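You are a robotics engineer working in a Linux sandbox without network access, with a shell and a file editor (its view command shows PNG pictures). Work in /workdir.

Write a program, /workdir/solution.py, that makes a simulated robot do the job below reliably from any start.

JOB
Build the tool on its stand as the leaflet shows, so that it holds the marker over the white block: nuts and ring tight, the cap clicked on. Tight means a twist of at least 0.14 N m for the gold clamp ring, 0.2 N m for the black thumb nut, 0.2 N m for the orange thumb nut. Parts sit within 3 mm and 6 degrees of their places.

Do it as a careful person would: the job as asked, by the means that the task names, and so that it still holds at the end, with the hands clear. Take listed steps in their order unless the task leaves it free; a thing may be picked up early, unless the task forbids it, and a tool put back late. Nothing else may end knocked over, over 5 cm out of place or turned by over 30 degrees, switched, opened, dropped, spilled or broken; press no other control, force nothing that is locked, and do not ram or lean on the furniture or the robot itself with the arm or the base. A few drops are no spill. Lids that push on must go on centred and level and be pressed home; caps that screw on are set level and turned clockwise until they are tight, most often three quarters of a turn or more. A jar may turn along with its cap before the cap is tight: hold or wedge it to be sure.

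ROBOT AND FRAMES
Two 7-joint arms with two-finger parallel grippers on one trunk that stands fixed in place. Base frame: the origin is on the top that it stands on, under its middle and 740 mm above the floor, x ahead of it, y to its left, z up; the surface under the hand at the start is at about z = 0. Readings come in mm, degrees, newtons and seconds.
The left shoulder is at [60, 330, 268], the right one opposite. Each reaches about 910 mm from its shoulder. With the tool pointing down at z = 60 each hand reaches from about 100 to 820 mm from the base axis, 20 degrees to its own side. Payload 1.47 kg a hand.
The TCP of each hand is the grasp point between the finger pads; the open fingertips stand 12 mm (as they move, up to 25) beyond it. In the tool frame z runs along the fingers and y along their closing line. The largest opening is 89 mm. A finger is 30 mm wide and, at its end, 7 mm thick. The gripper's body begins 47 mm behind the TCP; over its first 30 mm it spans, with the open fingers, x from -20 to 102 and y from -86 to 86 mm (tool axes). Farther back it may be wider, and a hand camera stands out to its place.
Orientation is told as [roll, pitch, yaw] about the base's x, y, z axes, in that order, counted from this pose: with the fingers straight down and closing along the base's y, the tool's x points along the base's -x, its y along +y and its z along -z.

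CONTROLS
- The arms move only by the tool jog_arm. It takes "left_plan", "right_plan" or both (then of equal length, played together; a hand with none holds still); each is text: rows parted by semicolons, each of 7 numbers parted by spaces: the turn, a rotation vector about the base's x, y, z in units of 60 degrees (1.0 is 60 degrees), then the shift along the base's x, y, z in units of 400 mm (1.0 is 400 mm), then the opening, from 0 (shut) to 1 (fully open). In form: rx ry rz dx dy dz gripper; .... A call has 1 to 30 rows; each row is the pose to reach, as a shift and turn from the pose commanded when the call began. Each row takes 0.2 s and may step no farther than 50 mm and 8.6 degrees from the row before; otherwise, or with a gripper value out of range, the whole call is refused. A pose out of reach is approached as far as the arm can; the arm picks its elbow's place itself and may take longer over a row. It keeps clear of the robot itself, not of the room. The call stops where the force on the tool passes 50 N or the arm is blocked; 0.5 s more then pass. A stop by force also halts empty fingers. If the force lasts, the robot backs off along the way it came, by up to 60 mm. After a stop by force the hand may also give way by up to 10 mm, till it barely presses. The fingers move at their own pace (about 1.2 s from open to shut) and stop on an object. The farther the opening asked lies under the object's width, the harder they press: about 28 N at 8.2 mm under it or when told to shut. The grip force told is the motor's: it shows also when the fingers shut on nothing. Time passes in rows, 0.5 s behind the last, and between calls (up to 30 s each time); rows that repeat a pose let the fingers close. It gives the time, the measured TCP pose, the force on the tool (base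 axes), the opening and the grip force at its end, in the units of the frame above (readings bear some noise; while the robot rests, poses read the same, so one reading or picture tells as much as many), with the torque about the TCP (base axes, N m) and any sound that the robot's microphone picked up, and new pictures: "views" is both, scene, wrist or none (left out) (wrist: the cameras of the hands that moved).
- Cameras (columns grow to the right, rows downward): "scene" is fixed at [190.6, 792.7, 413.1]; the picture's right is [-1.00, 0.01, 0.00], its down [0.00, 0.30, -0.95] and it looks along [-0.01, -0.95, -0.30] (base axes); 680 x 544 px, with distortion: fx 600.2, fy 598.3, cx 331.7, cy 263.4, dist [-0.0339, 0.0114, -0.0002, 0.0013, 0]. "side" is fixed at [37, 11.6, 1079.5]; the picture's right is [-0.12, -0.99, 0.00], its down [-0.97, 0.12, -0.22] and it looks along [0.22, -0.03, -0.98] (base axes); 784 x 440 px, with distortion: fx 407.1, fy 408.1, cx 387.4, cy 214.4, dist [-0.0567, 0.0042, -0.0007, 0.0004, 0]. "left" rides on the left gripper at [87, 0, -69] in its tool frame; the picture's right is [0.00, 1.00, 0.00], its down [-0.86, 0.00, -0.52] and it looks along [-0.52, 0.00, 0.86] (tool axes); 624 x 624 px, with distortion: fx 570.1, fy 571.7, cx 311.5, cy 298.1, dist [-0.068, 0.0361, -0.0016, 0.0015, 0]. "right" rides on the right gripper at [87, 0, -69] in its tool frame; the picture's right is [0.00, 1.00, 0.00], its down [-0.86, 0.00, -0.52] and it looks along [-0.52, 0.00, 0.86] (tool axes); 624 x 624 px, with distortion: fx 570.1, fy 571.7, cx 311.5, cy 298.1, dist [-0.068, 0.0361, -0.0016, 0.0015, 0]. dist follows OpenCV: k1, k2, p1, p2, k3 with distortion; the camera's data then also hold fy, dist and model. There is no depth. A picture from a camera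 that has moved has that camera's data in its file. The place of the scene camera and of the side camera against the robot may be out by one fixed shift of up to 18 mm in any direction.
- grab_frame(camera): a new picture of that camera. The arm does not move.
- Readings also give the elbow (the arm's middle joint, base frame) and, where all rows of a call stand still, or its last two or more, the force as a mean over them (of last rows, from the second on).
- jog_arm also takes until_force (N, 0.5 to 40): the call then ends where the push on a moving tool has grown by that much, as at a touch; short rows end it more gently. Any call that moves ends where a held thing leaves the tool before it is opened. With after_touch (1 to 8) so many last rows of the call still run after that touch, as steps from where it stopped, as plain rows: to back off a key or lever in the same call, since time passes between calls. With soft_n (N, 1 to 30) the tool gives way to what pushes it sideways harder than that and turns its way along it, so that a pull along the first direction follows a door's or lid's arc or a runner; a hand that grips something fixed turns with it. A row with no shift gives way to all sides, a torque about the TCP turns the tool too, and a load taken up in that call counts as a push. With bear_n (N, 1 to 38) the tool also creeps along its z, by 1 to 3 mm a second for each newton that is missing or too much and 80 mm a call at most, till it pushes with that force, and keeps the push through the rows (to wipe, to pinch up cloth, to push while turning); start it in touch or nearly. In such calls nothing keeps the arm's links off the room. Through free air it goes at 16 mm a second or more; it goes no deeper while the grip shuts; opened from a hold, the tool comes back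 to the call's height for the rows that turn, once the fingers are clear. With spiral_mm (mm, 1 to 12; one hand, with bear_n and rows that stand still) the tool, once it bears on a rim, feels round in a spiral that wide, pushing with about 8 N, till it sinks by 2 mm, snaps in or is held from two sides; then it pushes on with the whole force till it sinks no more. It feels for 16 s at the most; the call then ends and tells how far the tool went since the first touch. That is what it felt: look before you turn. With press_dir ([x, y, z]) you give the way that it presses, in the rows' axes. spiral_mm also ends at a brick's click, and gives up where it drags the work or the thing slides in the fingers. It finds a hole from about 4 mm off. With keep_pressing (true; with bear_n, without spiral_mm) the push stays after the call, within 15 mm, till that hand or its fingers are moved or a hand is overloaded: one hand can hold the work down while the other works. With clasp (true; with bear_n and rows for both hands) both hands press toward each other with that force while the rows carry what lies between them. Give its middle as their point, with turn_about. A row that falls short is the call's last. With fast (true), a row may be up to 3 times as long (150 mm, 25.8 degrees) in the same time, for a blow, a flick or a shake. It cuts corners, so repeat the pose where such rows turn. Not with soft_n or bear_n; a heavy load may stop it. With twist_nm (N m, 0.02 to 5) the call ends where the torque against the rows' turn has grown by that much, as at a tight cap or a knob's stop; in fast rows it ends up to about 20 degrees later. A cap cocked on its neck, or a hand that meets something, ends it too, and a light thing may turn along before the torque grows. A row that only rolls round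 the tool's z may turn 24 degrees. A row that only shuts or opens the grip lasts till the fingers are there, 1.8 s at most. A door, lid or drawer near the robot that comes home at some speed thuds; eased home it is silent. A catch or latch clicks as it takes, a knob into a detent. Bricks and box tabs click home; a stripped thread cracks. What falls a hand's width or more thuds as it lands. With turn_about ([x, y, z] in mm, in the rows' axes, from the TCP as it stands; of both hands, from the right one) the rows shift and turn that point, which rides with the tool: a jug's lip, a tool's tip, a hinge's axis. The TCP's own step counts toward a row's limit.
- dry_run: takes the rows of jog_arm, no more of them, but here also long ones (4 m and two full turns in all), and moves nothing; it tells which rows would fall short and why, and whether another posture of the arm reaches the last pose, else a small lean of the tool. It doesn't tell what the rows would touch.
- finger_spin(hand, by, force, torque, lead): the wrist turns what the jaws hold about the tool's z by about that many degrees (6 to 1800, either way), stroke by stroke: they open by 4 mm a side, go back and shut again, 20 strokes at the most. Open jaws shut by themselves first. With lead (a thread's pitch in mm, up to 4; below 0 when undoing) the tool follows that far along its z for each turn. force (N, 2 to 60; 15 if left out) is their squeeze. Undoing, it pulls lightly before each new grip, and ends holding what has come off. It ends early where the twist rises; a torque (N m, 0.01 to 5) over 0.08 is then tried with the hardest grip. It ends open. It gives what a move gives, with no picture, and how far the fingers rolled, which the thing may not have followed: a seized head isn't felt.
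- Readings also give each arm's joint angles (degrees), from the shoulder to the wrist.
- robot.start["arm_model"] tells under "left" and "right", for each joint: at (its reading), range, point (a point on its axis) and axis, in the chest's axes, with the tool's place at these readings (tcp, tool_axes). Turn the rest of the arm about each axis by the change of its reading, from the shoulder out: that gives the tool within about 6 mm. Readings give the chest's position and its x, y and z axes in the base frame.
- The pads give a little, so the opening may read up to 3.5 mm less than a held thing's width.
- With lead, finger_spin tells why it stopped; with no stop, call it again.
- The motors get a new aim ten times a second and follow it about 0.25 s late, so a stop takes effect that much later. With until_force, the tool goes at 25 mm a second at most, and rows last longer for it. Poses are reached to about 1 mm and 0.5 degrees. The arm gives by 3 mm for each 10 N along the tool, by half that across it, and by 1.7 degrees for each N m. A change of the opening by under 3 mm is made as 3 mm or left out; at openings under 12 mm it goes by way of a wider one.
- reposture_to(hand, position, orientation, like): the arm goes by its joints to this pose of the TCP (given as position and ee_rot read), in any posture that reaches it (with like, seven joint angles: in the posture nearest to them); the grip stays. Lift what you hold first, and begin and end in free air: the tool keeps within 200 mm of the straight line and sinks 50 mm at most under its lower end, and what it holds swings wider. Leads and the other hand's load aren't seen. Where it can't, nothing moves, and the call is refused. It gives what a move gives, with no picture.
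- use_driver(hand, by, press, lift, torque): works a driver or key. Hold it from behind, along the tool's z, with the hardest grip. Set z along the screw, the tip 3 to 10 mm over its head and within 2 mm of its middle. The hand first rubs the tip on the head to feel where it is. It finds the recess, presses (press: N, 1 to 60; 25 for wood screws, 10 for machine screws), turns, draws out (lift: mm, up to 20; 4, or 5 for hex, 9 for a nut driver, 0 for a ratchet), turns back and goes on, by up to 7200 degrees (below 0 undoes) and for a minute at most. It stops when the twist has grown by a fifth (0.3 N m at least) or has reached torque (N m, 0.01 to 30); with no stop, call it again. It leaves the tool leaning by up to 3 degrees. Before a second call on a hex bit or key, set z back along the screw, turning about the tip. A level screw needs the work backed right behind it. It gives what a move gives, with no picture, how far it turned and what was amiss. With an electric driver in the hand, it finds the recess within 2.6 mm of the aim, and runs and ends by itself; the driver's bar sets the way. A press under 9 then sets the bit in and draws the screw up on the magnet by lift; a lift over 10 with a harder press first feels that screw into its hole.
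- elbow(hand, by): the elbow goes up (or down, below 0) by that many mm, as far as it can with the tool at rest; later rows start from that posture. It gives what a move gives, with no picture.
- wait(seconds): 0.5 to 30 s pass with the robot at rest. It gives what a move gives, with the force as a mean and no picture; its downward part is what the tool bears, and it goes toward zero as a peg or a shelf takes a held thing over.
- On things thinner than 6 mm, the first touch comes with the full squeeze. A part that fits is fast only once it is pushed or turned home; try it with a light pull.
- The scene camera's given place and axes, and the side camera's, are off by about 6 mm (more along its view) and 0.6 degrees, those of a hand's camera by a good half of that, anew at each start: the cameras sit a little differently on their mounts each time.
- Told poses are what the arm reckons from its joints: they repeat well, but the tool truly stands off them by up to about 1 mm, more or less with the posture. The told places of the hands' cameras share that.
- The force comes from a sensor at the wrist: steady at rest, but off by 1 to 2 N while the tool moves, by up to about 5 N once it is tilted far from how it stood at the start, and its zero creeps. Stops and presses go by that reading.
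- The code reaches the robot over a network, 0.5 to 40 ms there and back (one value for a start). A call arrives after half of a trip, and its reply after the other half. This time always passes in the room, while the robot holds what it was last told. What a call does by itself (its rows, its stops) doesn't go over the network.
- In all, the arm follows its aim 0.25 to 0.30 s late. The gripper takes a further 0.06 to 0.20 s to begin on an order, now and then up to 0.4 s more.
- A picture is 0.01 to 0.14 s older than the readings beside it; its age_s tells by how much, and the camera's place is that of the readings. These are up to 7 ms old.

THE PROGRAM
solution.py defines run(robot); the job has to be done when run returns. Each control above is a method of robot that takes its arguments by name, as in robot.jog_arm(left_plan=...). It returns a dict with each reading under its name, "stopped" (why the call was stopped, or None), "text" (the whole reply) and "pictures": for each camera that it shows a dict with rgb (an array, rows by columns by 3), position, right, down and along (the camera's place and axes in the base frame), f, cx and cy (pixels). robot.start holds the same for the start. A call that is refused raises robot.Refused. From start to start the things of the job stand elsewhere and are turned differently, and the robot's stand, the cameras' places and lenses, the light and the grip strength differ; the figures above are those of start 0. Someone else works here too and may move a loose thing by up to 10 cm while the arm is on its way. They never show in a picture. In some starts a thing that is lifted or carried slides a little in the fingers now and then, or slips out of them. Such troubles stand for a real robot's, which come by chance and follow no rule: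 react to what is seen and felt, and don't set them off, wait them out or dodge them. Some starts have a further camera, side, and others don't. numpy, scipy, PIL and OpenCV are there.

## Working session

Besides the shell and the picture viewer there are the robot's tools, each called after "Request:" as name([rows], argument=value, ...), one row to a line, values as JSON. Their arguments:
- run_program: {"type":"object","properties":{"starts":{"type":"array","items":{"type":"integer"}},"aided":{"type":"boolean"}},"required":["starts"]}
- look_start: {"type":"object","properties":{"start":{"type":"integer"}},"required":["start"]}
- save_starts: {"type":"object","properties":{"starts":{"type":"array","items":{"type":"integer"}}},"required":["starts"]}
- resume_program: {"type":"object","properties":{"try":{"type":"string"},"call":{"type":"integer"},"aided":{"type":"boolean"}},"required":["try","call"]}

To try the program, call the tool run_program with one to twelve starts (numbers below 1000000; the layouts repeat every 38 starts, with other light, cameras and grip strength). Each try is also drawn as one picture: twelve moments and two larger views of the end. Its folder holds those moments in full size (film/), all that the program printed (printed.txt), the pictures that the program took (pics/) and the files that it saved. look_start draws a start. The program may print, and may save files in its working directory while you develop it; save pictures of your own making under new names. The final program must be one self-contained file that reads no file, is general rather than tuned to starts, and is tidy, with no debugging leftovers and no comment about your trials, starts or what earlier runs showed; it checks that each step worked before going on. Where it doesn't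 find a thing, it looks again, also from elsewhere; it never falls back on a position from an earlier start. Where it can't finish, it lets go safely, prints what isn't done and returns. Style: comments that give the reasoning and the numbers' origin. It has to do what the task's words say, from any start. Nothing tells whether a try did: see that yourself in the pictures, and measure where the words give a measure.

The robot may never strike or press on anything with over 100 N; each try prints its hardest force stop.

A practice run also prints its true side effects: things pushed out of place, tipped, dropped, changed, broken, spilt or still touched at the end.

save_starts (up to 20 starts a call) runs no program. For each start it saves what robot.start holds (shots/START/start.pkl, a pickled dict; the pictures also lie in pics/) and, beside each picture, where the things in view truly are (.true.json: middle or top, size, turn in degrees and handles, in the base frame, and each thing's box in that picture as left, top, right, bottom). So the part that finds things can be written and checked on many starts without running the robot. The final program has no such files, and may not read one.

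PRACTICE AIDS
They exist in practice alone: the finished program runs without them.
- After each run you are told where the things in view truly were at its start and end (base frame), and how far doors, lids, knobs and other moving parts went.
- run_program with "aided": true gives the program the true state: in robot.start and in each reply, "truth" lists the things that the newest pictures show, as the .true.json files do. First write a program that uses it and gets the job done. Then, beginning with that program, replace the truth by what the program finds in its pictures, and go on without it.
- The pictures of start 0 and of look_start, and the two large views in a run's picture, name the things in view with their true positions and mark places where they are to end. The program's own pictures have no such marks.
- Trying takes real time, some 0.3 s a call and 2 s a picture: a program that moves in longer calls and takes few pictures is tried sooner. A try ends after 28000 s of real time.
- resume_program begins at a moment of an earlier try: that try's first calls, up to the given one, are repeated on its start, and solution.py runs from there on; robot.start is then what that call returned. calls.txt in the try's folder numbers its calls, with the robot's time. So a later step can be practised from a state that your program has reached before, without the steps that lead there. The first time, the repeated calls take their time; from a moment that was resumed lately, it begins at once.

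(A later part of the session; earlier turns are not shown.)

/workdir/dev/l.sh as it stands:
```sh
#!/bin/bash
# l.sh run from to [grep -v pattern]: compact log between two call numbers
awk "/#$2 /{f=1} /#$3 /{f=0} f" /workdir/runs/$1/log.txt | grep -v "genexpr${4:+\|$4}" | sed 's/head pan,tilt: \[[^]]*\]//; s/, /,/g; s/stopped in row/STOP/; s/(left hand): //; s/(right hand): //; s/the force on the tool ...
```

```bash
cd /workdir && cat dev/build.sh dev/edit.py && bash dev/build.sh && wc -l solution.py && Q=1 W=220 dev/l.sh 042_start42 55 135 | head -150
```

```text
#!/bin/bash
cd /workdir; cat src/[a-y]_*.py "$@" > solution.py; python -c "import ast;ast.parse(open('/workdir/solution.py').read())"; wc -l solution.py
def edit(p,*pairs):
    p='/workdir/src/'+p if '/' not in p else p
    s=open(p).read()
    for a,b in pairs:
        assert s.count(a)==1,(s.count(a),a)
        s=s.replace(a,b)
    open(p,'w').write(s)
2702 solution.py
2702 solution.py
  #55 t138/379 jog r 4  [240.3,99.9,102.1] [0.1,0.4,-15.4] F [0.0,-0.2,0.0] w 64.0 0.0 q 60,10,7,128,-1,43,-97
 > check mount
  #56 look right
    fit measure_work stand sup 0.81 d [-0.26  0.18 -0.  ] [-0.    0.    0.06]
    fit sits mount sup 0.91 d [-0.33  0.08 -0.29] [-0.16 -0.3  -0.41]
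STEP 1 block at call 56
  PLAN block cost 4.9 (0.2s) left pick 4.8 pitch 0 graze False open 70 thing [9.1 129.2 -0.0 y-156.2 t0.0] spot None
  #57 t140/381 jog r 2  [240.5,99.7,134.6] [0.1,0.4,-15.3] F [-0.1,-0.1,0.0] w 64.0 0.1 q 60,6,7,126,-1,48,-97
  #58 t142/383 rep r 1  [470.0,-340.0,313.9] [0.3,-0.7,-97.6] F [-0.1,0.0,0.0] w 64.0 0.0 q -4,-14,3,117,0,76,-84
  #59 t145/384 rep r 1  [152.7,-583.7,459.7] [0.1,0.0,180.0] F [0.1,-0.6,0.4] w 64.0 0.2 q -66,-33,-2,108,-1,105,-68
  #60 t146/385 jog l 2  [83.4,599.0,459.7] [0.3,0.1,-164.7] F [-0.1,-0.1,0.1] w 69.8 0.0 q -81,-33,-3,108,-1,105,-68
  #61 t149/387 rep l 1  [249.6,209.7,336.4] [3.8,-0.8,-173.6] F [0.0,0.0,0.2] w 69.8 0.1 q -17,-60,23,138,24,100,5
  #62 t151/389 rep l 1  [21.7,134.9,149.0] [0.0,0.1,-156.4] F [0.1,-0.4,0.3] w 69.8 0.1 q 44,-87,50,168,50,95,77
  #63 look left
    fit relocate block sup 0.84 d [ 2.24 -0.24 -0.  ] [-0.    0.    0.68]
  #64 t153/391 jog l 4  [24.5,135.4,64.4] [-0.1,0.0,-155.7] F [-0.3,0.0,0.1] w 69.8 0.1 q 86,-45,24,181,24,44,110
  #65 look left
    fit relocate block sup 0.70 d [-0.44  0.57 -0.  ] [-0.   0.   0.2]
  #66 t154/393 jog l 2  [23.3,135.0,64.5] [0.0,0.0,-155.2] F [-0.1,-0.1,0.2] w 69.8 0.2 q 86,-45,24,181,24,44,110
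  #67 t155/393 jog l 8 {'until_force': 8} [23.4,135.1,64.5] [0.0,0.0,-155.2] F [-0.1,0.0,0.1] w 69.8 0.1 q 86,-45,24,181,24,44,110 left hand out of reach,approached as far as the arm can: row 1 (row 1: the arm would meet
  #68 t157/398 jog l 2  [23.3,135.0,65.6] [0.0,-0.1,-155.3] F [0.0,1.0,3.7] w 0.0 21.7 q 86,-45,24,181,24,44,110
PRINT the fingers closed to 0 mm on the block
 > recover
  #69 t158/399 jog l 2  [24.1,134.4,65.8] [0.1,-0.3,-155.3] F [-0.5,0.3,3.7] w 8.2 0.0 q 86,-45,24,181,24,44,110
  #70 t160/399 jog l 5  [24.5,135.2,149.3] [0.0,-0.2,-155.3] F [-0.3,-0.2,0.1] w 8.2 0.1 q 82,-61,19,172,18,68,110
 > find block
  #71 t162/401 jog l 2  [24.5,135.1,149.3] [0.0,-0.1,-155.3] F [-0.2,0.0,0.2] w 88.9 0.0 q 82,-61,19,172,18,68,110
  #72 t164/403 rep l 1  [78.7,89.9,214.8] [0.0,0.0,150.2] F [-0.3,0.0,0.3] w 88.9 0.1 q 84,-48,1,158,1,71,55
  #73 look left
  #74 t166/405 jog l 7  [79.2,90.4,415.0] [0.0,0.0,150.1] F [0.0,-0.2,0.2] w 88.9 0.0 q 83,-42,1,121,1,101,54
  #75 t170/408 rep l 1  [-57.3,168.9,415.0] [0.0,-0.2,-30.0] F [-0.2,0.0,0.4] w 88.9 0.0 q 124,-49,1,124,1,105,-85
  #76 t171/408 jog l 6  [-57.6,168.6,214.8] [0.0,-0.2,-29.9] F [-0.1,0.1,0.4] w 88.9 0.1 q 123,-60,2,162,2,78,-86
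  #77 look left
  #78 t177/412 rep l 1  [52.1,200.5,327.8] [0.3,9.9,-120.0] F [-0.1,-0.2,0.2] w 88.9 0.0 q 78,-64,10,143,3,108,143
  #79 look left
    leads [(0.27,[-9.0,115.0,45.0],3),(0.2,[16.0,90.0,16.0],3),(0.19,[36.0,160.0,28.0],3),(0.19,[56.0,115.0,28.0],3),(0.17,[-39.0,135.0,5.0],3),(0.17,[-59.0,80.0,100.0],2)]
    best_pose block [ -9.13 114.56  45.  ] 0.58 [12.0 126.1 -0.3 y-155.7 t1.3]
    polish settle block 0.57 [12.3 126.5 0.0 y-155.7 t0.0] -> [12.2 126.4 0.0 y-155.8 t0.0]
  FOUND block [12.2 126.4 0.0 y-155.8 t0.0] middle [ 12.17 126.42  20.1 ] 
  PLAN block cost 4.7 (0.1s) left pick 4.7 pitch 0 graze False open 70 thing [12.2 126.4 0.0 y-155.8 t0.0] spot None
  #80 t180/418 jog l 2  [52.0,200.5,327.7] [0.2,9.9,-120.1] F [0.0,-0.2,0.2] w 69.4 0.0 q 78,-64,10,143,3,108,143
  #81 t185/421 rep l 1  [25.0,132.2,228.7] [0.0,-0.1,24.0] F [-0.1,-0.2,0.5] w 69.4 0.1 q 55,-71,30,158,28,90,-90
  #82 t186/422 jog l 3  [24.9,132.3,148.9] [0.0,-0.2,24.0] F [-0.1,-0.2,0.6] w 69.4 0.2 q 59,-70,40,170,38,79,-90
  #83 look left
    fit relocate block sup 0.86 d [ 0.25  0.47 -0.  ] [-0.   0.   0.6]
  #84 t188/424 jog l 4  [25.2,133.0,65.0] [0.2,0.0,24.6] F [-0.3,0.2,0.3] w 69.4 0.0 q 86,-44,23,181,24,44,-70
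  #85 look left
    fit relocate block sup 0.56 d [ 0.43  0.9  -0.  ] [0.   0.   0.39]
    search block 30 [(0.37,[6.6,3.9])]
  #86 t189/427 jog l 2  [25.4,133.6,64.9] [0.2,0.0,25.1] F [-0.3,0.2,0.4] w 69.4 0.0 q 86,-44,24,181,24,44,-70
  #87 t190/427 jog l 8 {'until_force': 8} [25.3,133.5,61.9] [0.2,0.0,25.1] F [-0.2,-0.2,0.3] w 69.4 0.0 q 86,-43,24,181,24,42,-70 left hand out of reach,approached as far as the arm can: row 2 (row 2: the arm would meet 
  #88 t192/429 jog l 2  [24.5,132.2,65.6] [-0.1,0.4,25.0] F [-1.5,0.4,8.2] w 0.0 21.9 q 86,-44,23,181,24,43,-70
PRINT the fingers closed to 0 mm on the block
 > recover
  #89 t194/430 jog l 2  [24.7,132.5,65.7] [-0.1,0.4,25.0] F [-0.2,-0.2,0.9] w 8.2 0.1 q 86,-44,23,181,24,43,-70
  #90 t195/432 jog l 5  [25.8,134.1,145.2] [-0.2,0.0,25.0] F [-0.2,-0.2,0.4] w 8.2 0.1 q 83,-60,18,173,17,67,-69
 > find block
  #91 t197/433 jog l 4  [25.5,133.8,265.7] [-0.2,0.0,25.0] F [-0.3,-0.2,0.2] w 8.2 0.1 q 80,-61,13,154,11,87,-69
  #92 t199/435 jog l 2  [25.5,133.8,265.6] [-0.2,0.0,25.0] F [-0.2,-0.2,0.3] w 88.9 0.1 q 80,-61,13,154,11,87,-69
  #93 t202/436 rep l 1  [81.9,87.9,265.4] [0.1,-0.3,150.0] F [-0.2,-0.2,0.3] w 88.9 0.1 q 82,-48,2,149,2,79,53
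  #94 t204/437 jog l 3  [81.5,88.0,214.6] [0.1,-0.2,149.9] F [-0.1,-0.3,0.2] w 88.9 0.1 q 81,-48,3,157,3,70,52
  #95 look left
  #96 t206/441 jog l 6  [81.3,88.5,414.2] [0.1,-0.2,149.9] F [-0.1,0.0,0.3] w 88.9 0.0 q 82,-42,2,121,1,101,53
  #97 t209/444 rep l 1  [-55.2,167.5,414.8] [0.2,0.0,-29.9] F [-0.2,-0.3,0.1] w 88.9 0.1 q 123,-49,1,124,1,105,-86
  #98 t211/446 jog l 6  [-55.9,167.4,214.4] [0.0,0.0,-29.8] F [-0.2,-0.2,0.5] w 88.9 0.1 q 123,-60,2,162,2,78,-86
  #99 look left
  #100 t213/448 rep l 1  [11.3,124.0,229.7] [0.2,19.9,60.1] F [-0.3,0.3,0.5] w 88.9 0.0 q 84,-82,7,171,18,74,-36
  #101 look left
    leads [(0.26,[-12.0,118.0,45.0],3),(0.18,[13.0,93.0,5.0],3),(0.18,[53.0,118.0,28.0],3),(0.17,[38.0,158.0,28.0],3),(0.15,[-42.0,138.0,5.0],3),(0.15,[-22.0,83.0,100.0],2)]
    best_pose block [-12.14 117.78  45.  ] 0.68 [10.2 125.5 -0.9 y-155.5 t1.8]
    polish settle block 0.65 [10.7 125.9 0.0 y-155.5 t0.0] -> [10.5 125.7 0.0 y-155.9 t0.0]
  FOUND block [10.5 125.7 0.0 y-155.9 t0.0] middle [ 10.54 125.67  20.1 ] 
  PLAN block cost 7.3 (1.9s) left pick 7.3 pitch 0 graze False open 70 thing [10.5 125.7 0.0 y-155.9 t0.0] spot None
  #102 t217/457 jog l 2  [11.1,124.1,229.4] [0.1,19.8,59.8] F [-0.4,-0.1,0.1] w 69.8 0.1 q 85,-82,7,171,18,74,-36
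  #103 t220/459 rep l 1  [23.4,131.2,148.7] [0.0,0.0,-155.6] F [-0.3,-0.3,0.5] w 69.8 0.1 q 49,-79,48,168,46,88,82
  #104 look left
    fit relocate block sup 0.84 d [ 0.13 -0.22 -0.  ] [-0.    0.    0.56]
  #105 t222/461 jog l 4  [23.1,132.0,65.1] [0.0,0.0,-155.7] F [-0.1,0.0,0.2] w 69.8 0.0 q 88,-43,21,181,21,43,112
  #106 look left
    fit relocate block sup 0.68 d [-0.39  0.59 -0.  ] [-0.    0.    0.21]
  #107 t223/463 jog l 2  [23.1,132.0,65.0] [0.0,0.0,-155.2] F [0.0,-0.2,0.3] w 69.8 0.1 q 88,-43,21,181,22,43,112
  #108 t224/464 jog l 8 {'until_force': 8} [23.2,131.7,54.3] [0.0,0.0,-155.2] F [-0.3,0.1,0.3] w 69.8 0.1 q 87,-40,24,181,24,39,111 left hand out of reach,approached as far as the arm can: row 4 (row 4: the arm would mee
  #109 t226/467 jog l 2  [22.5,129.2,60.0] [-0.4,-0.4,-155.2] F [1.1,1.6,13.0] w 40.6 26.4 q 86,-40,23,180,24,40,110
PRINT the fingers closed to 41 mm on the block
 > recover
  #110 t228/469 jog l 2  [22.3,127.6,62.9] [-0.7,-0.8,-155.4] F [-0.4,0.0,0.5] w 48.8 0.0 q 86,-41,22,180,23,41,109
  #111 t230/471 jog l 5  [23.0,132.3,140.7] [0.1,0.0,-155.4] F [-0.2,0.0,0.0] w 48.8 0.0 q 83,-59,19,173,18,66,110
 > find block
  #112 t232/473 jog l 2  [23.0,132.2,140.7] [0.1,0.0,-155.1] F [-0.4,-0.2,0.2] w 88.9 0.0 q 83,-59,19,173,18,66,111
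  #113 t233/474 rep l 1  [78.9,165.2,214.9] [-0.1,-0.2,-150.1] F [-0.3,-0.1,0.0] w 88.9 0.0 q 80,-70,2,166,3,85,110
  #114 look left
  #115 t238/480 rep l 1  [-57.9,165.3,214.1] [0.0,-0.3,-30.1] F [-0.2,0.1,0.4] w 88.9 0.1 q 124,-59,1,162,1,77,-85
  #116 look left
  #117 t241/483 rep l 1  [12.0,122.7,229.0] [-0.3,20.1,119.9] F [-0.3,-0.2,0.5] w 88.9 0.1 q 109,-73,10,168,-7,72,54
  #118 look left
    leads [(0.27,[-15.0,116.0,45.0],3),(0.22,[45.0,116.0,28.0],3),(0.19,[25.0,166.0,28.0],3),(0.18,[-35.0,341.0,5.0],1),(0.17,[-45.0,136.0,5.0],3),(0.17,[15.0,96.0,28.0],3)]
    best_pose block [-14.73 116.04  45.  ] 0.69 [5.0 129.1 -0.1 y-154.2 t1.8]
    polish settle block 0.66 [5.5 129.5 0.0 y-154.2 t0.0] -> [5.3 129.4 0.0 y-154.2 t0.0]
  FOUND block [5.3 129.4 0.0 y-154.2 t0.0] middle [  5.29 129.44  20.1 ] 
  PLAN block cost 7.8 (2.2s) left pick 7.8 pitch 0 graze False open 70 thing [5.3 129.4 0.0 y-154.2 t0.0] spot None
  #119 t245/491 jog l 2  [11.8,122.6,229.2] [0.0,20.0,119.9] F [-0.3,-0.3,0.6] w 69.4 0.1 q 109,-73,9,168,-7,72,54
  #120 t249/494 rep l 1  [18.0,135.7,149.0] [-0.1,0.0,25.8] F [-0.1,-0.2,0.5] w 69.4 0.0 q 48,-84,49,168,48,92,-97
  #121 look left
    fit relocate block sup 0.85 d [ 0.65  0.02 -0.  ] [-0.    0.    0.26]
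  #122 t251/497 jog l 4  [18.4,136.2,64.4] [0.0,-0.1,25.8] F [-0.2,-0.1,0.6] w 69.4 0.1 q 88,-44,24,181,24,44,-67
  #123 look left
    fit relocate block sup 0.59 d [ 0.38  0.67 -0.  ] [0.   0.   0.49]
    search block 30 [(0.26,[7.3,2.8])]
  #124 t252/499 jog l 2  [18.4,136.2,64.4] [0.0,-0.1,26.3] F [-0.1,-0.2,0.4] w 69.4 0.0 q 88,-45,24,181,24,44,-66
  #125 t253/500 jog l 8 {'until_force': 8} [18.3,136.2,64.4] [0.0,-0.1,26.3] F [-0.1,-0.1,0.5] w 69.4 0.1 q 88,-45,24,181,24,44,-66 left hand out of reach,approached as far as the arm can: row 1 (row 1: the arm would mee
  #126 t255/501 jog l 2  [18.3,135.5,65.6] [-0.1,0.1,26.3] F [-0.1,0.2,4.0] w 0.0 21.8 q 88,-45,24,181,24,44,-66
PRINT the fingers closed to 0 mm on the block
 > recover
  #127 t256/502 jog l 2  [18.8,136.2,65.1] [-0.1,0.1,26.3] F [0.6,-0.1,2.9] w 8.2 0.1 q 88,-45,24,181,24,44,-67
  #128 t258/503 jog l 5  [18.7,136.8,149.4] [-0.1,0.1,26.3] F [-0.3,-0.3,0.4] w 8.2 0.1 q 85,-61,18,172,17,68,-66
 > find block
  #129 t259/505 jog l 5  [18.8,137.3,270.0] [-0.1,0.1,26.3] F [-0.2,-0.2,0.5] w 8.2 0.0 q 82,-62,13,153,11,88,-66
  #130 t261/506 jog l 2  [18.7,137.3,269.9] [-0.1,0.1,26.3] F [-0.1,-0.2,0.5] w 88.9 0.0 q 82,-62,13,153,11,88,-66
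  #131 t264/509 rep l 1  [74.3,90.6,269.6] [-0.1,-0.1,149.9] F [-0.4,0.0,0.6] w 88.9 0.0 q 83,-49,2,149,2,80,54
  #132 t266/509 jog l 3  [74.1,90.5,214.4] [-0.1,-0.1,149.8] F [0.0,-0.2,0.5] w 88.9 0.1 q 83,-48,3,158,3,71,54
  #133 look left
  #134 t269/512 jog l 10  [74.5,220.5,534.2] [0.0,0.0,149.8] F [-0.3,0.0,0.4] w 88.9 0.1 q 83,-48,-0,98,-0,129,53
```

```bash
cd /workdir && cat src/e_hand.py
```

```text
# ---------------------------------------------------------------- clearance and moves

class Thing:
    """A part or a piece of furniture, at the pose where it was last seen. It moves along with its base."""

    def __init__(self, kind, T, base=None):
        self.kind, self.shape, self.pose, self.base = kind, SHAPES[kind], T, base
        self.placed = self.lost = False

    @property
    def middle(self):
        return carry(self.pose, self.shape.middle)


def ball_skin(count=160):
    z = np.linspace(-1, 1, count)
    angle = np.arange(count) * np.pi * (3 - np.sqrt(5))
    return np.c_[np.sqrt(1 - z * z) * np.cos(angle), np.sqrt(1 - z * z) * np.sin(angle), z]


def box_corners(boxes):
    return np.concatenate([list(itertools.product(*box.T)) for box in boxes])


def lowest(boxes, T):
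    return carry(T, box_corners(boxes))[:, 2].min()


def box_gap(boxes, T, points):
    """How near the points come to boxes that are given in the frame T (up to 60 mm)."""
    local = carry(inverse(T), points)
    local = local[((local > boxes.min((0, 1)) - 60) & (local < boxes.max((0, 1)) + 60)).all(1)]
    outside = np.maximum(boxes[:, None, 0] - local, local - boxes[:, None, 1]).clip(0)
    return float(np.sqrt((outside * outside).sum(-1).min(initial=3600)))


def swept(boxes, travel):
    """The room that the boxes take when the tool comes in along its z."""
    return boxes - np.array([(0, 0, travel), (0, 0, 0)])


def backed(T, distance):
    return T @ pose(z=-distance)


# The robot refuses a move that brings a hand within about 200 mm of the other arm's shoulder.
SHOULDER_ROOM = np.concatenate([hoop(165, z, 48) for z in range(230, 701, 20)])
COLUMN_SKIN = np.concatenate([hoop(60, z, 48) + (*column, 0) for column in COLUMNS for z in range(0, 320, 8)])


def column_cost(T, opening):
    """The robot keeps a gripper 70 mm, give or take 10, from a column's axis."""
    if norm(T[:2, 3] - COLUMNS).min() > 290:
        return 0.0
    gap = box_gap(hand_boxes(opening), T, COLUMN_SKIN)
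    return 10 * max(1 - gap / 25, 0) ** 2 if gap > 0 else np.inf


class Surroundings:
    """All that one arm must keep clear of, as points: the things, and the other arm.

    A plan for later moves leaves that arm out, as it will have made way by then. For a part
    that lies on something, that top is the floor, and what is lower doesn't count.
    """

    def __init__(self, hand, skip=(), later=False, floor=0.0):
        self.hand, self.floor, other = hand, floor, hand.other
        clouds = [carry(t.pose, t.shape.skin) for t in hand.cell.known(without=[hand.load, *skip])]
        clouds.append(SHOULDER_ROOM + other.arm.shoulder * (1, 1, 0))
        if not later:
            clouds += [middle + r * ball_skin() for middle, r in zip(other.arm.balls(other.joints), other.arm.ball_radius)]
            clouds.append(carry(other.pose, box_corners(hand_boxes(other.width))))
        points = np.concatenate(clouds)
        self.points, self.tree = points[points[:, 2] > floor + 1], cKDTree(points, balanced_tree=False)

    def gap(self, boxes, T):
        return box_gap(boxes, T, self.points)

    def arm_gap(self, joints):
        """The room round the links from the elbow on; the upper arm only sweeps over its own column."""
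        arm = self.hand.arm
        balls = arm.balls(joints)[..., 5:, :]
        distance = np.minimum(self.tree.query(balls, distance_upper_bound=150)[0], balls[..., 2])
        return (distance - arm.ball_radius[5:]).min(-1)

    def tool_gap(self, T, opening):
        """The room round the gripper and its load, the table included."""
        return min(self.hand.lowest_point(T, opening), *(self.gap(*solid) for solid in self.hand.bulk(T, opening)))

    def posture(self, poses, opening=FULL_OPENING):
        """The easiest posture at the first pose from which the arm can pass through the rest, and its cost."""
        arm, later, total = self.hand.arm, None, None
        for T in poses[::-1]:
            joints = arm.postures(T)
            joints = joints[np.argsort(arm.strain(joints))[:30]]
            if not len(joints):
                return np.inf, None
            gap = self.arm_gap(joints)
            cost = (arm.strain(joints) + np.where(gap > 5, (1 - gap / 50).clip(0) * 3, np.inf)) / len(poses)
            if later is not None:
                change = np.abs(joints[:, None] - later)
                cost += (total + (change[..., [0, 2, 4]].max(-1) / 30) ** 2
                         + np.where(change.max(-1) > 110, np.inf, 0)).min(1)
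            later, total = joints, cost
        return float(total.min()) + max(column_cost(T, opening) for T in poses), later[total.argmin()]


def between(A, B, count):
    """Poses on the straight way from A to B, in count steps."""
    twist = np.r_[B[:3, 3] - A[:3, 3], np.radians(turn_between(A, B))]
    return [twisted(A, twist * k / count, A[:3, 3]) for k in range(1, count + 1)]


GIVE = 0.5              # how far a push leaves the tool behind its aim, in mm for each newton
OVER_PARTS = 114.0      # the hands cross the bench above the tallest loose part, the body (108 mm)


class Hand:
    """One arm with its gripper and camera."""

    def __init__(self, cell, side):
        self.cell, self.side = cell, side
        chest = pose(*cell.readings["chest position"])
        chest[:3, :3] = np.transpose(cell.readings["chest axes"])
        self.arm = Arm(cell.readings["arm_model"][side], chest)
        self.mount = np.eye(4)
        self.aim = self.pose            # the pose last commanded, from which rows count
        self.opening = FULL_OPENING     # as last asked; 0 when it grips
        self.load = self.hold = None    # what it holds, and that thing's pose in the tool frame
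        self.seen = self.held = None    # that pose as the camera shows it, and the opening read on gripping
        self.pick = None                # how and where it was taken
        self.way_out = None             # in a tight place: the direction out, and how far along it the free air begins
        self.failures = []              # tool poses at which something went wrong

    def reading(self, name):
        return np.array(self.cell.readings[f"{self.side}_{name}"], float)

    @property
    def other(self):
        return self.cell.hands[self is self.cell.hands[0]]

    @property
    def pose(self):
        return pose(*self.reading("position"), *self.reading("ee_rot")[::-1]) @ DOWN

    @property
    def joints(self):
        return self.reading("joint angles")

    @property
    def width(self):
        return float(self.reading("grip_width"))

    def bulk(self, T, opening):
        """The boxes round the gripper and its load at the tool pose T, each set with its frame."""
        return [(hand_boxes(opening), T)] + ([(self.load.shape.bounds, T @ self.hold)] if self.load else [])

    def lowest_point(self, T, opening):
        return min(lowest(*solid) for solid in self.bulk(T, opening))

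    def distrust(self, T):
        """The extra cost of a pose like those that failed before."""
        return 3 * sum(alike(T, failure, 25, 25) for failure in self.failures)

    def look(self):
        picture = self.cell.call("grab_frame", camera=self.side)["pictures"][self.side]
        return View(picture, self, self.width)

    def plan(self, rows):
        """jog_arm's text for (pose, opening) rows."""
        numbers = [np.r_[turn_between(self.aim, T) / 60, (T[:3, 3] - self.aim[:3, 3]) / 400, min(opening / FULL_OPENING, 1)]
                   for T, opening in rows]
        return {f"{self.side}_plan": "; ".join(" ".join(f"{n:.6f}" for n in row) for row in numbers)}

    def act(self, control, aim=None, **arguments):
        """Call a control that moves this hand. Friction leaves it up to 0.7 mm off its aim; if it
        is farther off, or was stopped, or finds its own way, the robot has taken a new aim where it is."""
        reply = self.cell.call(control, **arguments)
        kept = (aim is not None and not reply["stopped"] and norm(aim[:3, 3] - self.pose[:3, 3]) < 1.5 + 0.4 * norm(self.reading("force"))
                and norm(turn_between(aim, self.pose)) < 1.5)
        self.aim = aim if kept else shifted(self.pose, z=-GIVE * self.reading("force")[2] * ("bear_n" in arguments))
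        if self.load and ("left the tool" in str(reply["stopped"]) or self.width < self.held - 3.5):
            thing, self.load = self.load, None
            thing.pose, thing.lost = self.pose @ self.hold, True
            raise Trouble(f"the {thing.kind} slipped out of the fingers")
        return reply

    def jog(self, rows, **options):
        """Play (pose, opening) rows. Returns why they were stopped, or None."""
        aim = None if "bear_n" in options else rows[-1][0]
        self.opening = rows[-1][1]
        return self.act("jog_arm", aim, views="none", **self.plan(rows), **options)["stopped"]

    def rows(self, stops, step):
        """Poses on the straight ways from stop to stop; a row may turn by 8.6 degrees at most."""
        poses = [self.aim]
        for T in stops:
            count = max(norm(T[:3, 3] - poses[-1][:3, 3]) / step, norm(turn_between(poses[-1], T)) / 8)
            poses += between(poses[-1], T, int(np.clip(np.ceil(count), 1, 28)))
        return poses[1:]

    def move(self, T, step=40.0, within=5.0):
        """Go straight to T through free air, and get within so many mm and degrees of it."""
        stopped = self.jog([(P, self.opening) for P in self.rows([T], step) + [T]])
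        if stopped or not alike(self.pose, T, within, within):
            raise Blocked(f"the {self.side} hand did not get through: {stopped or 'out of reach'}")

    def enter(self, outward):
        """Note the way out, before going from here into a tight place."""
        self.way_out = np.array(outward), np.dot(outward, self.aim[:3, 3])

    def leave(self, farther=0.0):
        """Go back out; it does no harm if the arm falls a little short."""
        outward, level = self.way_out
        self.move(shifted(self.aim, *outward * max(level + farther - outward @ self.aim[:3, 3], 0)), 25, np.inf)
        self.way_out = None

    def feel(self, stops, force, step=4.0):
        """Go through the stops until the push has grown by the force. Returns whether it touched."""
        return bool(self.jog([(P, self.opening) for P in self.rows(stops, step)], until_force=force))

    def set_fingers(self, opening):
        self.jog([(self.aim, opening)] * 2)

    def bear(self, force, rows=3, **options):
        """Creep down until the tool pushes with the force."""
        self.jog([(self.aim, self.opening)] * rows, bear_n=force, press_dir=[0, 0, -1], **options)

    def roll(self, angle, pace, **options):
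        """Turn about the tool's axis, clockwise from above, by so many degrees a row."""
        count = int(np.ceil(abs(angle) / pace))
        return self.jog([(self.aim @ pose(yaw=angle * k / count), self.opening) for k in range(1, count + 1)], **options)

    def exit(self, T, joints, level, around, opening):
        """A straight way from T up to a level, and a little aside if that gives more room or reach.

        Returns the pose and the posture at its end, or None.
        """
        best, least = (-np.inf, None), min(around.tool_gap(T, opening), 10) - 1
        for aside in np.r_[[(0, 0, 0)], hoop(60, 0, 8), hoop(130, 0, 8), hoop(220, 0, 8)]:
            P = shifted(T, *aside[:2], max(level - T[2, 3], 0))
            if norm(P[:3, 3] - T[:3, 3]) < 3:
                P, posture = T, joints
            else:
                postures = self.arm.postures(P)
                postures = postures[np.abs(postures - joints).max(1) < 60]
                if not len(postures):
                    continue
                posture = postures[(norm(postures - joints) / 30 + self.arm.strain(postures)).argmin()]
            strained = max(self.arm.strain(posture) - self.arm.strain(joints), 0)
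            merit = min(around.tool_gap(P, opening), 25) - norm(aside) / 15 - 4 * strained
            if merit > best[0] and all(around.tool_gap(Q, opening) >= least for Q in between(T, P, 8)):
                best = merit, (P, posture)
            if best[0] > 21:
                break
        return best[1]

    def route(self, T, joints, around, floor, opening):
        """The lowest clear way to T: up, across by the joints, and down. Returns the ends and the postures across.

        If need be, it goes by way of one or two easy postures, 350 mm out from the shoulder.
        """
        arm = self.arm

        @functools.cache
        def clear(a, b):
            """A move by the joints may stray a little from the straight joint path, so it gets 20 mm of room."""
            path = np.linspace(a, b, int(np.abs(np.subtract(b, a)).max() / 4) + 2)
            if around.arm_gap(path).min() < 5:
                return False
            poses = arm.tool(path)
            least = max(min(20, *(around.tool_gap(poses[k], opening) - 2 for k in (0, -1))), 7)
            return all(around.tool_gap(P, opening) > least for P in poses)

        @functools.cache
        def exits(level):
            return self.exit(self.pose, self.joints, level, around, opening), self.exit(T, joints, level, around, opening)

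        @functools.cache
        def easy(azimuth):
            return around.posture([tool_pose(carry(pose(*arm.shoulder[:2], 0, azimuth), (350, 0, 420)), azimuth + 180)])[1]

        floor = max(min(self.pose[2, 3], T[2, 3]), floor)
        if norm(T[:2, 3] - self.pose[:2, 3]) > 20 or norm(turn_between(self.pose, T)) > 20:
            floor = max(floor, *(P[2, 3] - self.lowest_point(P, opening) + OVER_PARTS for P in (self.pose, T)))
        for detours, level in itertools.product(range(3), np.arange(floor, floor + 420, 40)):
            if None not in exits(level):
                (up, over), (first, last) = zip(*exits(level))
                ways = ([first, *map(easy, azimuths), last] for azimuths in itertools.permutations(range(-90, 91, 30), detours))
                ways = [np.array(way) for way in ways if all(stop is not None for stop in way)]
                for stops in sorted(ways, key=lambda way: norm(np.diff(way, axis=0)).sum()):
                    if all(clear(tuple(a), tuple(b)) for a, b in zip(stops, stops[1:])):
                        return up, stops, over
        raise Trouble(f"no clear way for the {self.side} hand")

    def reposture(self, T, joints):
        angles = Rotation.from_matrix((T @ DOWN)[:3, :3]).as_euler("xyz", degrees=True)
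        reply = self.act("reposture_to", T, hand=self.side, position=T[:3, 3].tolist(),
                         orientation=angles.tolist(), like=joints.tolist())
        if reply["stopped"]:
            raise Blocked(f"the {self.side} arm was stopped: {reply['stopped']}")

    def travel(self, T, joints=None, floor=0.0, opening=None):
        """Go to a pose in free air, in the given posture or else the easiest, crossing no lower than the floor."""
        around = Surroundings(self)
        joints = around.posture([T])[1] if joints is None else joints
        if joints is None:
            raise Trouble(f"out of the {self.side} hand's reach")
        if opening is not None and opening < self.opening - 1:
            self.set_fingers(opening)
        # reposture_to wants the tool near the straight line, so a wide swing goes in legs of so many degrees.
        for leg in (70, 35, 20):
            up, stops, over = self.route(T, joints, around, floor, max(self.width, opening or 0))
            legs = [q for a, b in zip(stops, stops[1:])
                    for q in np.linspace(a, b, int(np.abs(b - a)[:6].max() / leg) + 2)[1:]]
            try:
                if norm(up[:3, 3] - self.pose[:3, 3]) > 1:
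                    self.move(up)
                if opening is not None and opening > self.opening + 1:
                    self.set_fingers(opening)
                for q in legs[:-1]:
                    self.reposture(self.arm.tool(q), q)
                self.reposture(over, legs[-1])
                if over is not T:
                    self.move(T)
                return
            except Blocked as why:
                print(f"{why}; trying a higher way")
                floor = up[2, 3] + 40
        raise Trouble(f"the {self.side} hand can't get there")


class Cell:
    """The robot, its latest readings, and what is known of the bench."""

    def __init__(self, robot):
        self.robot, self.readings = robot, robot.start
        self.hands = [Hand(self, side) for side in ("left", "right")]
        self.things = [Thing("trunk", pose())]
        self.sounds = []

    def call(self, control, **arguments):
        try:
            reply = getattr(self.robot, control)(**arguments)
        except self.robot.Refused as why:
            raise Blocked(f"{control} was refused: {why}") from why
        self.readings = reply if "left_position" in reply else self.readings
        self.sounds.append(str(reply.get("heard", "")))
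        return reply

    def all_of(self, kind):
        return [thing for thing in self.things if thing.kind == kind]

    @property
    def stand(self):
        return next(iter(self.all_of("stand")), None)

    def known(self, without=()):
        return [thing for thing in self.things if not thing.lost and thing not in without]

    def solids(self, without=()):
        """The things that may hide others in a picture, as (shape, pose) pairs."""
        return [(t.shape, t.pose) for t in self.known(without) if t.kind != "walls"]

    def move(self, thing, T):
        """Note a thing's new pose, and that of all that rides on it."""
        for rider in self.things:
            if rider.base is thing:
                self.move(rider, T @ inverse(thing.pose) @ rider.pose)
        thing.pose = T

    def on_bench(self, points):
        """The bench reaches 650 mm to each side of the stand; until that is found, the middle is searched."""
        x, y = self.stand.pose[:2, 3] if self.stand else (100, 0)
        return (np.abs(points[:, 1] - y) < (630 if self.stand else 400)) & (points[:, 0] < x + 380) & (points[:, 0] > -60)

    def make_way(self, hand, floor=0.0):
        """Park the other hand high up, out on its own side."""
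        other = hand.other
        side = np.sign(other.arm.shoulder[1])
        if other.pose[2, 3] > 430 and side * other.pose[1, 3] > 480:
            return
        around = Surroundings(other)
        for azimuth in (85, 70, 55, 40):
            spot = other.arm.shoulder[:2] + carry(pose(yaw=side * azimuth), (270, 0, 0))[:2]
            T = tool_pose((*spot, 460), side * (azimuth + 110))
            cost, joints = around.posture([T])
            if cost < 1 and around.tool_gap(T, FULL_OPENING) > 45:
                other.travel(T, joints, floor)
                return
        raise Trouble(f"no room to park the {other.side} hand")
```

```bash
cd /workdir && grep -n "would meet\|would mee" runs/042_start42/log.txt | head -5 | cut -c1-500; Q=1 W=200 dev/l.sh 042_start42 134 175 "look\|fit \|polish" | head -60; cat src/d_arm.py; grep -ho "out of reach[^$]*" runs/0[34]*/log.txt | sed 's/row [0-9]*//g; s/[0-9.]\+/N/g' | cut -c1-160 | sort | uniq -c | sort -rn | head
```

```text
132:  #67 t155/393 jog l 8 {'until_force': 8} [23.4, 135.1, 64.5] [0.0, 0.0, -155.2] F [-0.1, 0.0, 0.1] M [0.01, -0.02, 0.0] w 69.8 0.1 q 86,-45,24,181,24,44,110 left hand out of reach, approached as far as the arm can: row 1 (row 1: the arm would meet the robot's body; short by 4.0 mm and 0.0 degrees)
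163:  #87 t190/427 jog l 8 {'until_force': 8} [25.3, 133.5, 61.9] [0.2, 0.0, 25.1] F [-0.2, -0.2, 0.3] M [0.04, -0.03, 0.0] w 69.4 0.0 q 86,-43,24,181,24,42,-70 left hand out of reach, approached as far as the arm can: row 2 (row 2: the arm would meet the robot's body; short by 5.0 mm and 0.0 degrees)
194:  #108 t224/464 jog l 8 {'until_force': 8} [23.2, 131.7, 54.3] [0.0, 0.0, -155.2] F [-0.3, 0.1, 0.3] M [-0.01, -0.05, 0.0] w 69.8 0.1 q 87,-40,24,181,24,39,111 left hand out of reach, approached as far as the arm can: row 4 (row 4: the arm would meet the robot's body; short by 5.0 mm and 0.0 degrees)
222:  #125 t253/500 jog l 8 {'until_force': 8} [18.3, 136.2, 64.4] [0.0, -0.1, 26.3] F [-0.1, -0.1, 0.5] M [0.01, -0.02, -0.01] w 69.4 0.1 q 88,-45,24,181,24,44,-66 left hand out of reach, approached as far as the arm can: row 1 (row 1: the arm would meet the robot's body; short by 4.0 mm and 0.0 degrees)
  #134 t269/512 jog l 10  [74.5,220.5,534.2] [0.0,0.0,149.8] F [-0.3,0.0,0.4] w 88.9 0.1 q 83,-48,-0,98,-0,129,53
  #135 t272/515 rep l 1  [19.5,221.6,533.9] [0.3,-0.2,0.0] F [-0.2,0.1,0.3] w 88.9 0.1 q 116,-47,-1,98,-1,129,-66
  #136 t274/517 jog l 10  [-72.9,130.6,214.3] [0.0,0.1,0.1] F [-0.2,-0.1,0.6] w 88.9 0.1 q 116,-49,6,158,5,71,-61
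  #138 t276/520 jog l 7  [-72.6,131.0,453.9] [-0.1,0.2,0.1] F [0.0,-0.2,0.4] w 88.9 0.0 q 116,-39,4,112,3,106,-60
  #139 t281/524 rep l 1  [46.9,201.5,454.3] [-0.2,10.0,-120.0] F [-0.1,-0.3,0.4] w 88.9 0.1 q 79,-50,8,115,1,123,145
  #140 t283/525 jog l 5  [47.4,201.1,327.5] [-0.3,10.0,-120.2] F [-0.2,-0.2,0.4] w 88.9 0.1 q 81,-63,10,143,3,108,145
    leads [(0.26,[-19.0,120.0,45.0],3),(0.2,[-59.0,130.0,100.0],3),(0.2,[46.0,120.0,28.0],3),(0.19,[11.0,95.0,16.0],3),(0.19,[21.0,170.0,16.0],3),(0.17,[-24.0,85.0,5.0],3)]
    best_pose block [-18.67 120.12  45.  ] 0.59 [2.9 130.3 -0.4 y-154.5 t0.7]
  FOUND block [3.1 130.4 -0.0 y-154.5 t0.0] middle [  3.12 130.44  20.1 ] 
  PLAN block cost 7.9 (1.2s) left pick 7.8 pitch 0 graze False open 63 thing [3.1 130.4 -0.0 y-154.5 t0.0] spot None
  #142 t287/532 jog l 2  [47.4,201.1,327.8] [-0.2,10.0,-120.1] F [-0.1,-0.1,0.3] w 62.8 0.1 q 81,-63,10,143,3,108,145
  #143 t288/534 rep l 1  [-9.9,124.7,148.9] [-0.2,0.2,-154.3] F [-0.3,0.0,0.6] w 62.8 0.0 q 84,-56,26,169,23,66,115
  #145 t290/536 jog l 4  [-9.5,124.0,66.7] [-0.1,0.0,-154.2] F [-0.2,-0.1,0.7] w 62.8 0.1 q 85,-40,33,177,32,43,114
  #147 t291/538 jog l 2  [-9.5,124.0,66.6] [-0.1,0.0,-153.7] F [-0.1,-0.1,0.8] w 62.8 0.1 q 85,-40,34,177,32,43,114
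  #148 t293/539 jog l 9 {'until_force': 8} [-9.2,124.7,33.7] [-0.1,0.1,-153.8] F [-0.1,-0.2,0.5] w 62.8 0.0 q 89,-27,30,178,29,29,117
  #149 t295/542 jog l 2  [-9.2,124.7,33.8] [-0.1,0.1,-153.8] F [-0.1,-0.1,0.8] w 53.8 27.7 q 89,-27,30,178,29,29,117
  #151 t297/545 jog l 6  [-9.6,124.7,149.2] [-0.1,0.0,-153.8] F [-0.2,-0.2,-0.5] w 53.8 27.6 q 87,-55,22,169,20,65,118
 > install block
  #152 t298/547 jog l 2  [-9.6,124.9,187.4] [-0.2,0.0,-153.8] F [-0.2,0.0,-0.6] w 53.8 27.9 q 86,-57,20,164,18,73,118
  #153 t300/548 rep l 1  [241.2,85.6,188.3] [0.0,0.1,-90.1] F [0.0,0.4,-0.9] w 53.8 27.7 q 50,-31,3,152,2,59,142
  #154 t301/550 jog l 3  [239.7,86.1,119.7] [0.0,0.1,-90.1] F [0.0,-0.2,-0.6] w 53.8 27.8 q 50,-23,4,159,2,44,142
 > lower block
  #156 t302/552 jog l 2  [241.3,85.3,89.6] [0.0,0.1,-90.1] F [-0.1,-0.3,-0.5] w 53.8 27.5 q 49,-18,5,161,2,37,142
  #157 t305/556 jog l 15 {'until_force': 6} [240.8,85.3,69.6] [-0.1,0.1,-90.1] F [-0.4,0.1,0.8] w 53.8 27.2 q 49,-14,6,162,2,32,142 STOP 15 force
  #158 t306/557 jog l 2  [240.8,85.3,69.6] [-0.1,0.1,-90.1] F [-0.3,-0.1,0.6] w 62.4 0.2 q 49,-14,6,162,2,32,142
  #159 t308/558 jog l 4  [240.6,85.3,140.0] [0.0,0.1,-90.1] F [-0.1,0.1,0.2] w 62.4 0.0 q 48,-26,6,157,3,49,141
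 > check block
STEP 2 post at call 160
  PLAN post cost 5.1 (0.8s) left pick 0.0 pitch 0 graze False open 41 thing [333.6 383.0 0.0 y35.5 t0.0] spot None
  #161 t310/561 jog l 2  [240.5,85.2,139.8] [-0.1,0.1,-90.1] F [0.0,0.0,0.2] w 40.6 0.0 q 48,-26,6,157,3,49,141
  #162 t313/563 rep l 1  [333.5,383.5,187.6] [0.1,-0.1,-144.2] F [-0.3,-0.2,0.5] w 40.6 0.0 q -11,-37,0,156,0,61,25
  #164 t314/566 jog l 4  [333.8,384.3,104.6] [0.0,-0.1,-144.6] F [-0.2,-0.2,0.5] w 40.6 0.1 q -11,-26,-0,164,-0,42,24
  #166 t315/567 jog l 2  [333.8,384.3,104.7] [0.0,-0.1,-144.6] F [-0.2,-0.1,0.3] w 40.6 0.1 q -11,-26,-0,164,-0,42,24
  #167 t317/569 jog l 8 {'until_force': 8} [333.6,383.8,72.6] [0.0,-0.1,-144.6] F [-0.5,-0.4,0.2] w 40.6 0.2 q -11,-20,-0,166,0,34,24
  #168 t319/570 jog l 2  [333.4,383.7,72.4] [0.0,-0.1,-144.6] F [-0.3,-0.2,0.5] w 25.0 28.0 q -11,-20,-0,166,0,34,24
  #170 t321/573 jog l 6  [333.3,383.8,188.5] [0.0,-0.1,-144.6] F [-0.2,-0.3,0.1] w 25.0 28.0 q -11,-37,-0,156,0,61,24
 > install post
  #171 t322/574 rep l 1  [273.1,321.9,237.0] [-2.5,0.6,153.2] F [0.0,-0.3,0.4] w 25.0 28.3 q 28,-61,-17,158,-17,81,-5
  #172 t324/576 rep l 1  [240.8,299.6,218.8] [0.2,0.0,90.3] F [0.1,-0.1,-0.1] w 25.0 27.8 q 66,-83,-35,160,-35,100,-35
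 > lower post
  #174 t325/578 jog l 2  [240.2,298.7,188.8] [0.0,-0.1,90.4] F [-0.3,0.1,0.1] w 25.0 27.8 q 64,-84,-38,165,-39,97,-35

# ---------------------------------------------------------------- arm kinematics

def turning(axis, angles):
    """Rotation matrices about one axis, for an array of angles in radians."""
    K = np.cross(np.eye(3), axis)
    angles = np.asarray(angles)[..., None, None]
    return np.eye(3) + np.sin(angles) * K + (1 - np.cos(angles)) * (K @ K)


def apply(matrices, vectors):
    return (matrices @ vectors[..., None])[..., 0]


def turn_onto(axis, p, q):
    """The angle about the axis that turns p toward q."""
    return np.arctan2((np.cross(axis, p) * q).sum(-1), (p * q).sum(-1) - (p @ axis) * (q @ axis))


def turns_giving(axis, p, q, product):
    """The two angles about the axis at which p, once turned, has this dot product with q (nan if none)."""
    size = norm(np.cross(axis, p)) * norm(np.cross(axis, q))
    cosine = (product - (p @ axis) * (q @ axis)) / np.maximum(size, 1e-9)
    spread = np.arccos(np.where(np.abs(cosine) <= 1.001, np.clip(cosine, -1, 1), np.nan))
    return turn_onto(axis, p, q) + np.multiply.outer((-1, 1), spread)


class Arm:
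    """One arm's joints, as robot.start["arm_model"] tells them."""

    def __init__(self, model, chest):
        self.at, self.limits = np.array(model["at"]), np.array(model["range"])
        self.axes = np.array(model["axis"]) @ chest[:3, :3].T
        self.axes /= norm(self.axes)[:, None]
        self.points = carry(chest, model["point"])
        home = np.eye(4)
        home[:3, :3] = Rotation.from_matrix(np.transpose(model["tool_axes"])).as_matrix()
        home[:3, 3] = model["tcp"]
        self.home = chest @ home
        self.shoulder, upper, elbow, wrist, _, flange = self.points[1:]
        knuckle = flange - 97 * self.home[:3, 2]
        # Balls round the links: the joint that each rides behind, its middle and its radius.
        housing = self.shoulder + 65 * self.axes[1] * self.axes[0, 2]
        balls = ([(1, p, 55) for p in (housing, housing + 0.3 * (upper - self.shoulder))]
                 + [(2, p, 58) for p in np.linspace(self.shoulder, upper, 5)[1:]] + [(3, elbow, 75)]
                 + [(3, p, r) for p, r in zip(np.linspace(elbow, wrist, 7)[1:], (85, 75, 62, 55, 55, 58))]
                 + [(5, knuckle, 52), (5, flange, 45)])
        self.ball_joint, self.ball_middle, self.ball_radius = (np.array(column) for column in zip(*balls))

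    def links(self, joints):
        """How each link has moved from the model's own posture, for an array of postures."""
        angles = np.radians(joints - self.at)
        moves, total = [], np.eye(4)
        for k in range(7):
            step = np.zeros(angles.shape[:-1] + (4, 4))
            step[..., :3, :3] = turning(self.axes[k], angles[..., k])
            step[..., :3, 3] = self.points[k] - step[..., :3, :3] @ self.points[k]
            step[..., 3, 3] = 1
            total = total @ step
            moves.append(total)
        return np.stack(moves, -3)

    def tool(self, joints):
        return self.links(joints)[..., 6, :, :] @ self.home

    def balls(self, joints):
        moves = self.links(joints)[..., self.ball_joint, :, :]
        return apply(moves[..., :3, :3], self.ball_middle) + moves[..., :3, 3]

    def postures(self, T):
        """All postures that reach a tool pose, 2 degrees inside the limits.

        Joint 7 is stepped through, beginning where the arm lies in one upright
        plane. For each step the others follow in closed form, as the axes of
        joints 1 to 3 meet in the shoulder and those of 5 and 6 in the wrist.
        """
        a, shoulder, elbow, wrist = self.axes, self.shoulder, self.points[3], self.points[4]
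        G = T @ inverse(self.home)
        outward = G[:3, :3].T @ ((T[:3, 3] - shoulder) * (1, 1, 0))
        t7 = np.pi / 2 - turn_onto(a[6], a[5], outward) + np.radians(np.arange(0, 360, 6.0))
        back = turning(a[6], -t7)
        R = G[:3, :3] @ back
        span = carry(G, back @ (wrist - self.points[6]) + self.points[6]) - shoulder
        forearm, upper = wrist - elbow, shoulder - elbow
        t4 = turns_giving(a[3], forearm, upper, (forearm @ forearm + upper @ upper - norm(span) ** 2) / 2)
        span4, span6 = forearm - turning(a[3], -t4) @ upper, apply(R.swapaxes(-1, -2), span)
        t6 = turns_giving(a[5], span6, a[4], span4 @ a[4])
        t5 = turn_onto(a[4], apply(turning(a[5], t6), span6), span4)
        R3 = R @ (turning(a[3], t4) @ turning(a[4], t5) @ turning(a[5], t6)).swapaxes(-1, -2)
        t2 = turns_giving(a[1], a[2], a[0], R3 @ a[2] @ a[0])
        t1 = turn_onto(a[0], turning(a[1], t2) @ a[2], R3 @ a[2])
        rest = (turning(a[0], t1) @ turning(a[1], t2)).swapaxes(-1, -2) @ R3
        t3 = turn_onto(a[2], a[3], rest @ a[3])
        joints = np.degrees(np.stack(np.broadcast_arrays(t1, t2, t3, t4, t5, t6, t7), -1)).reshape(-1, 7) + self.at
        middle = self.limits.mean(1)
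        joints = wrap(joints[~np.isnan(joints).any(1)] - middle) + middle
        return joints[self.slack(joints).min(1) > 2]

    def slack(self, joints):
        return np.minimum(joints - self.limits[:, 0], self.limits[:, 1] - joints)

    def strain(self, joints):
        """Near 0 for an easy posture: elbow up, arm in one plane, no joint near its end.

        A wrist that is bent backward costs much, as the way out of that posture tips the load.
        """
        near_end = np.maximum(1 - self.slack(joints) / (20, 20, 20, 14, 20, 20, 25), 0) ** 2
        stretched = np.maximum(1 - (joints[..., 3] - 20) / 25, 0) ** 2     # the arm is straight at about 23 degrees
        return 4 * near_end.sum(-1) + 3 * stretched + ((joints[..., [2, 4]] / 50) ** 2).sum(-1) + 12 * (joints[..., 5] < 0)
     41 out of reach, approached as far as the arm can:  (: the arm would meet the robot's body; short by N mm and N degrees)
     25 out of reach
      2 out of reach, approached as far as the arm can:  (: joint N at its end (N is at the shoulder); short by N mm and N degrees)
      1 out of reach; trying a higher way
```

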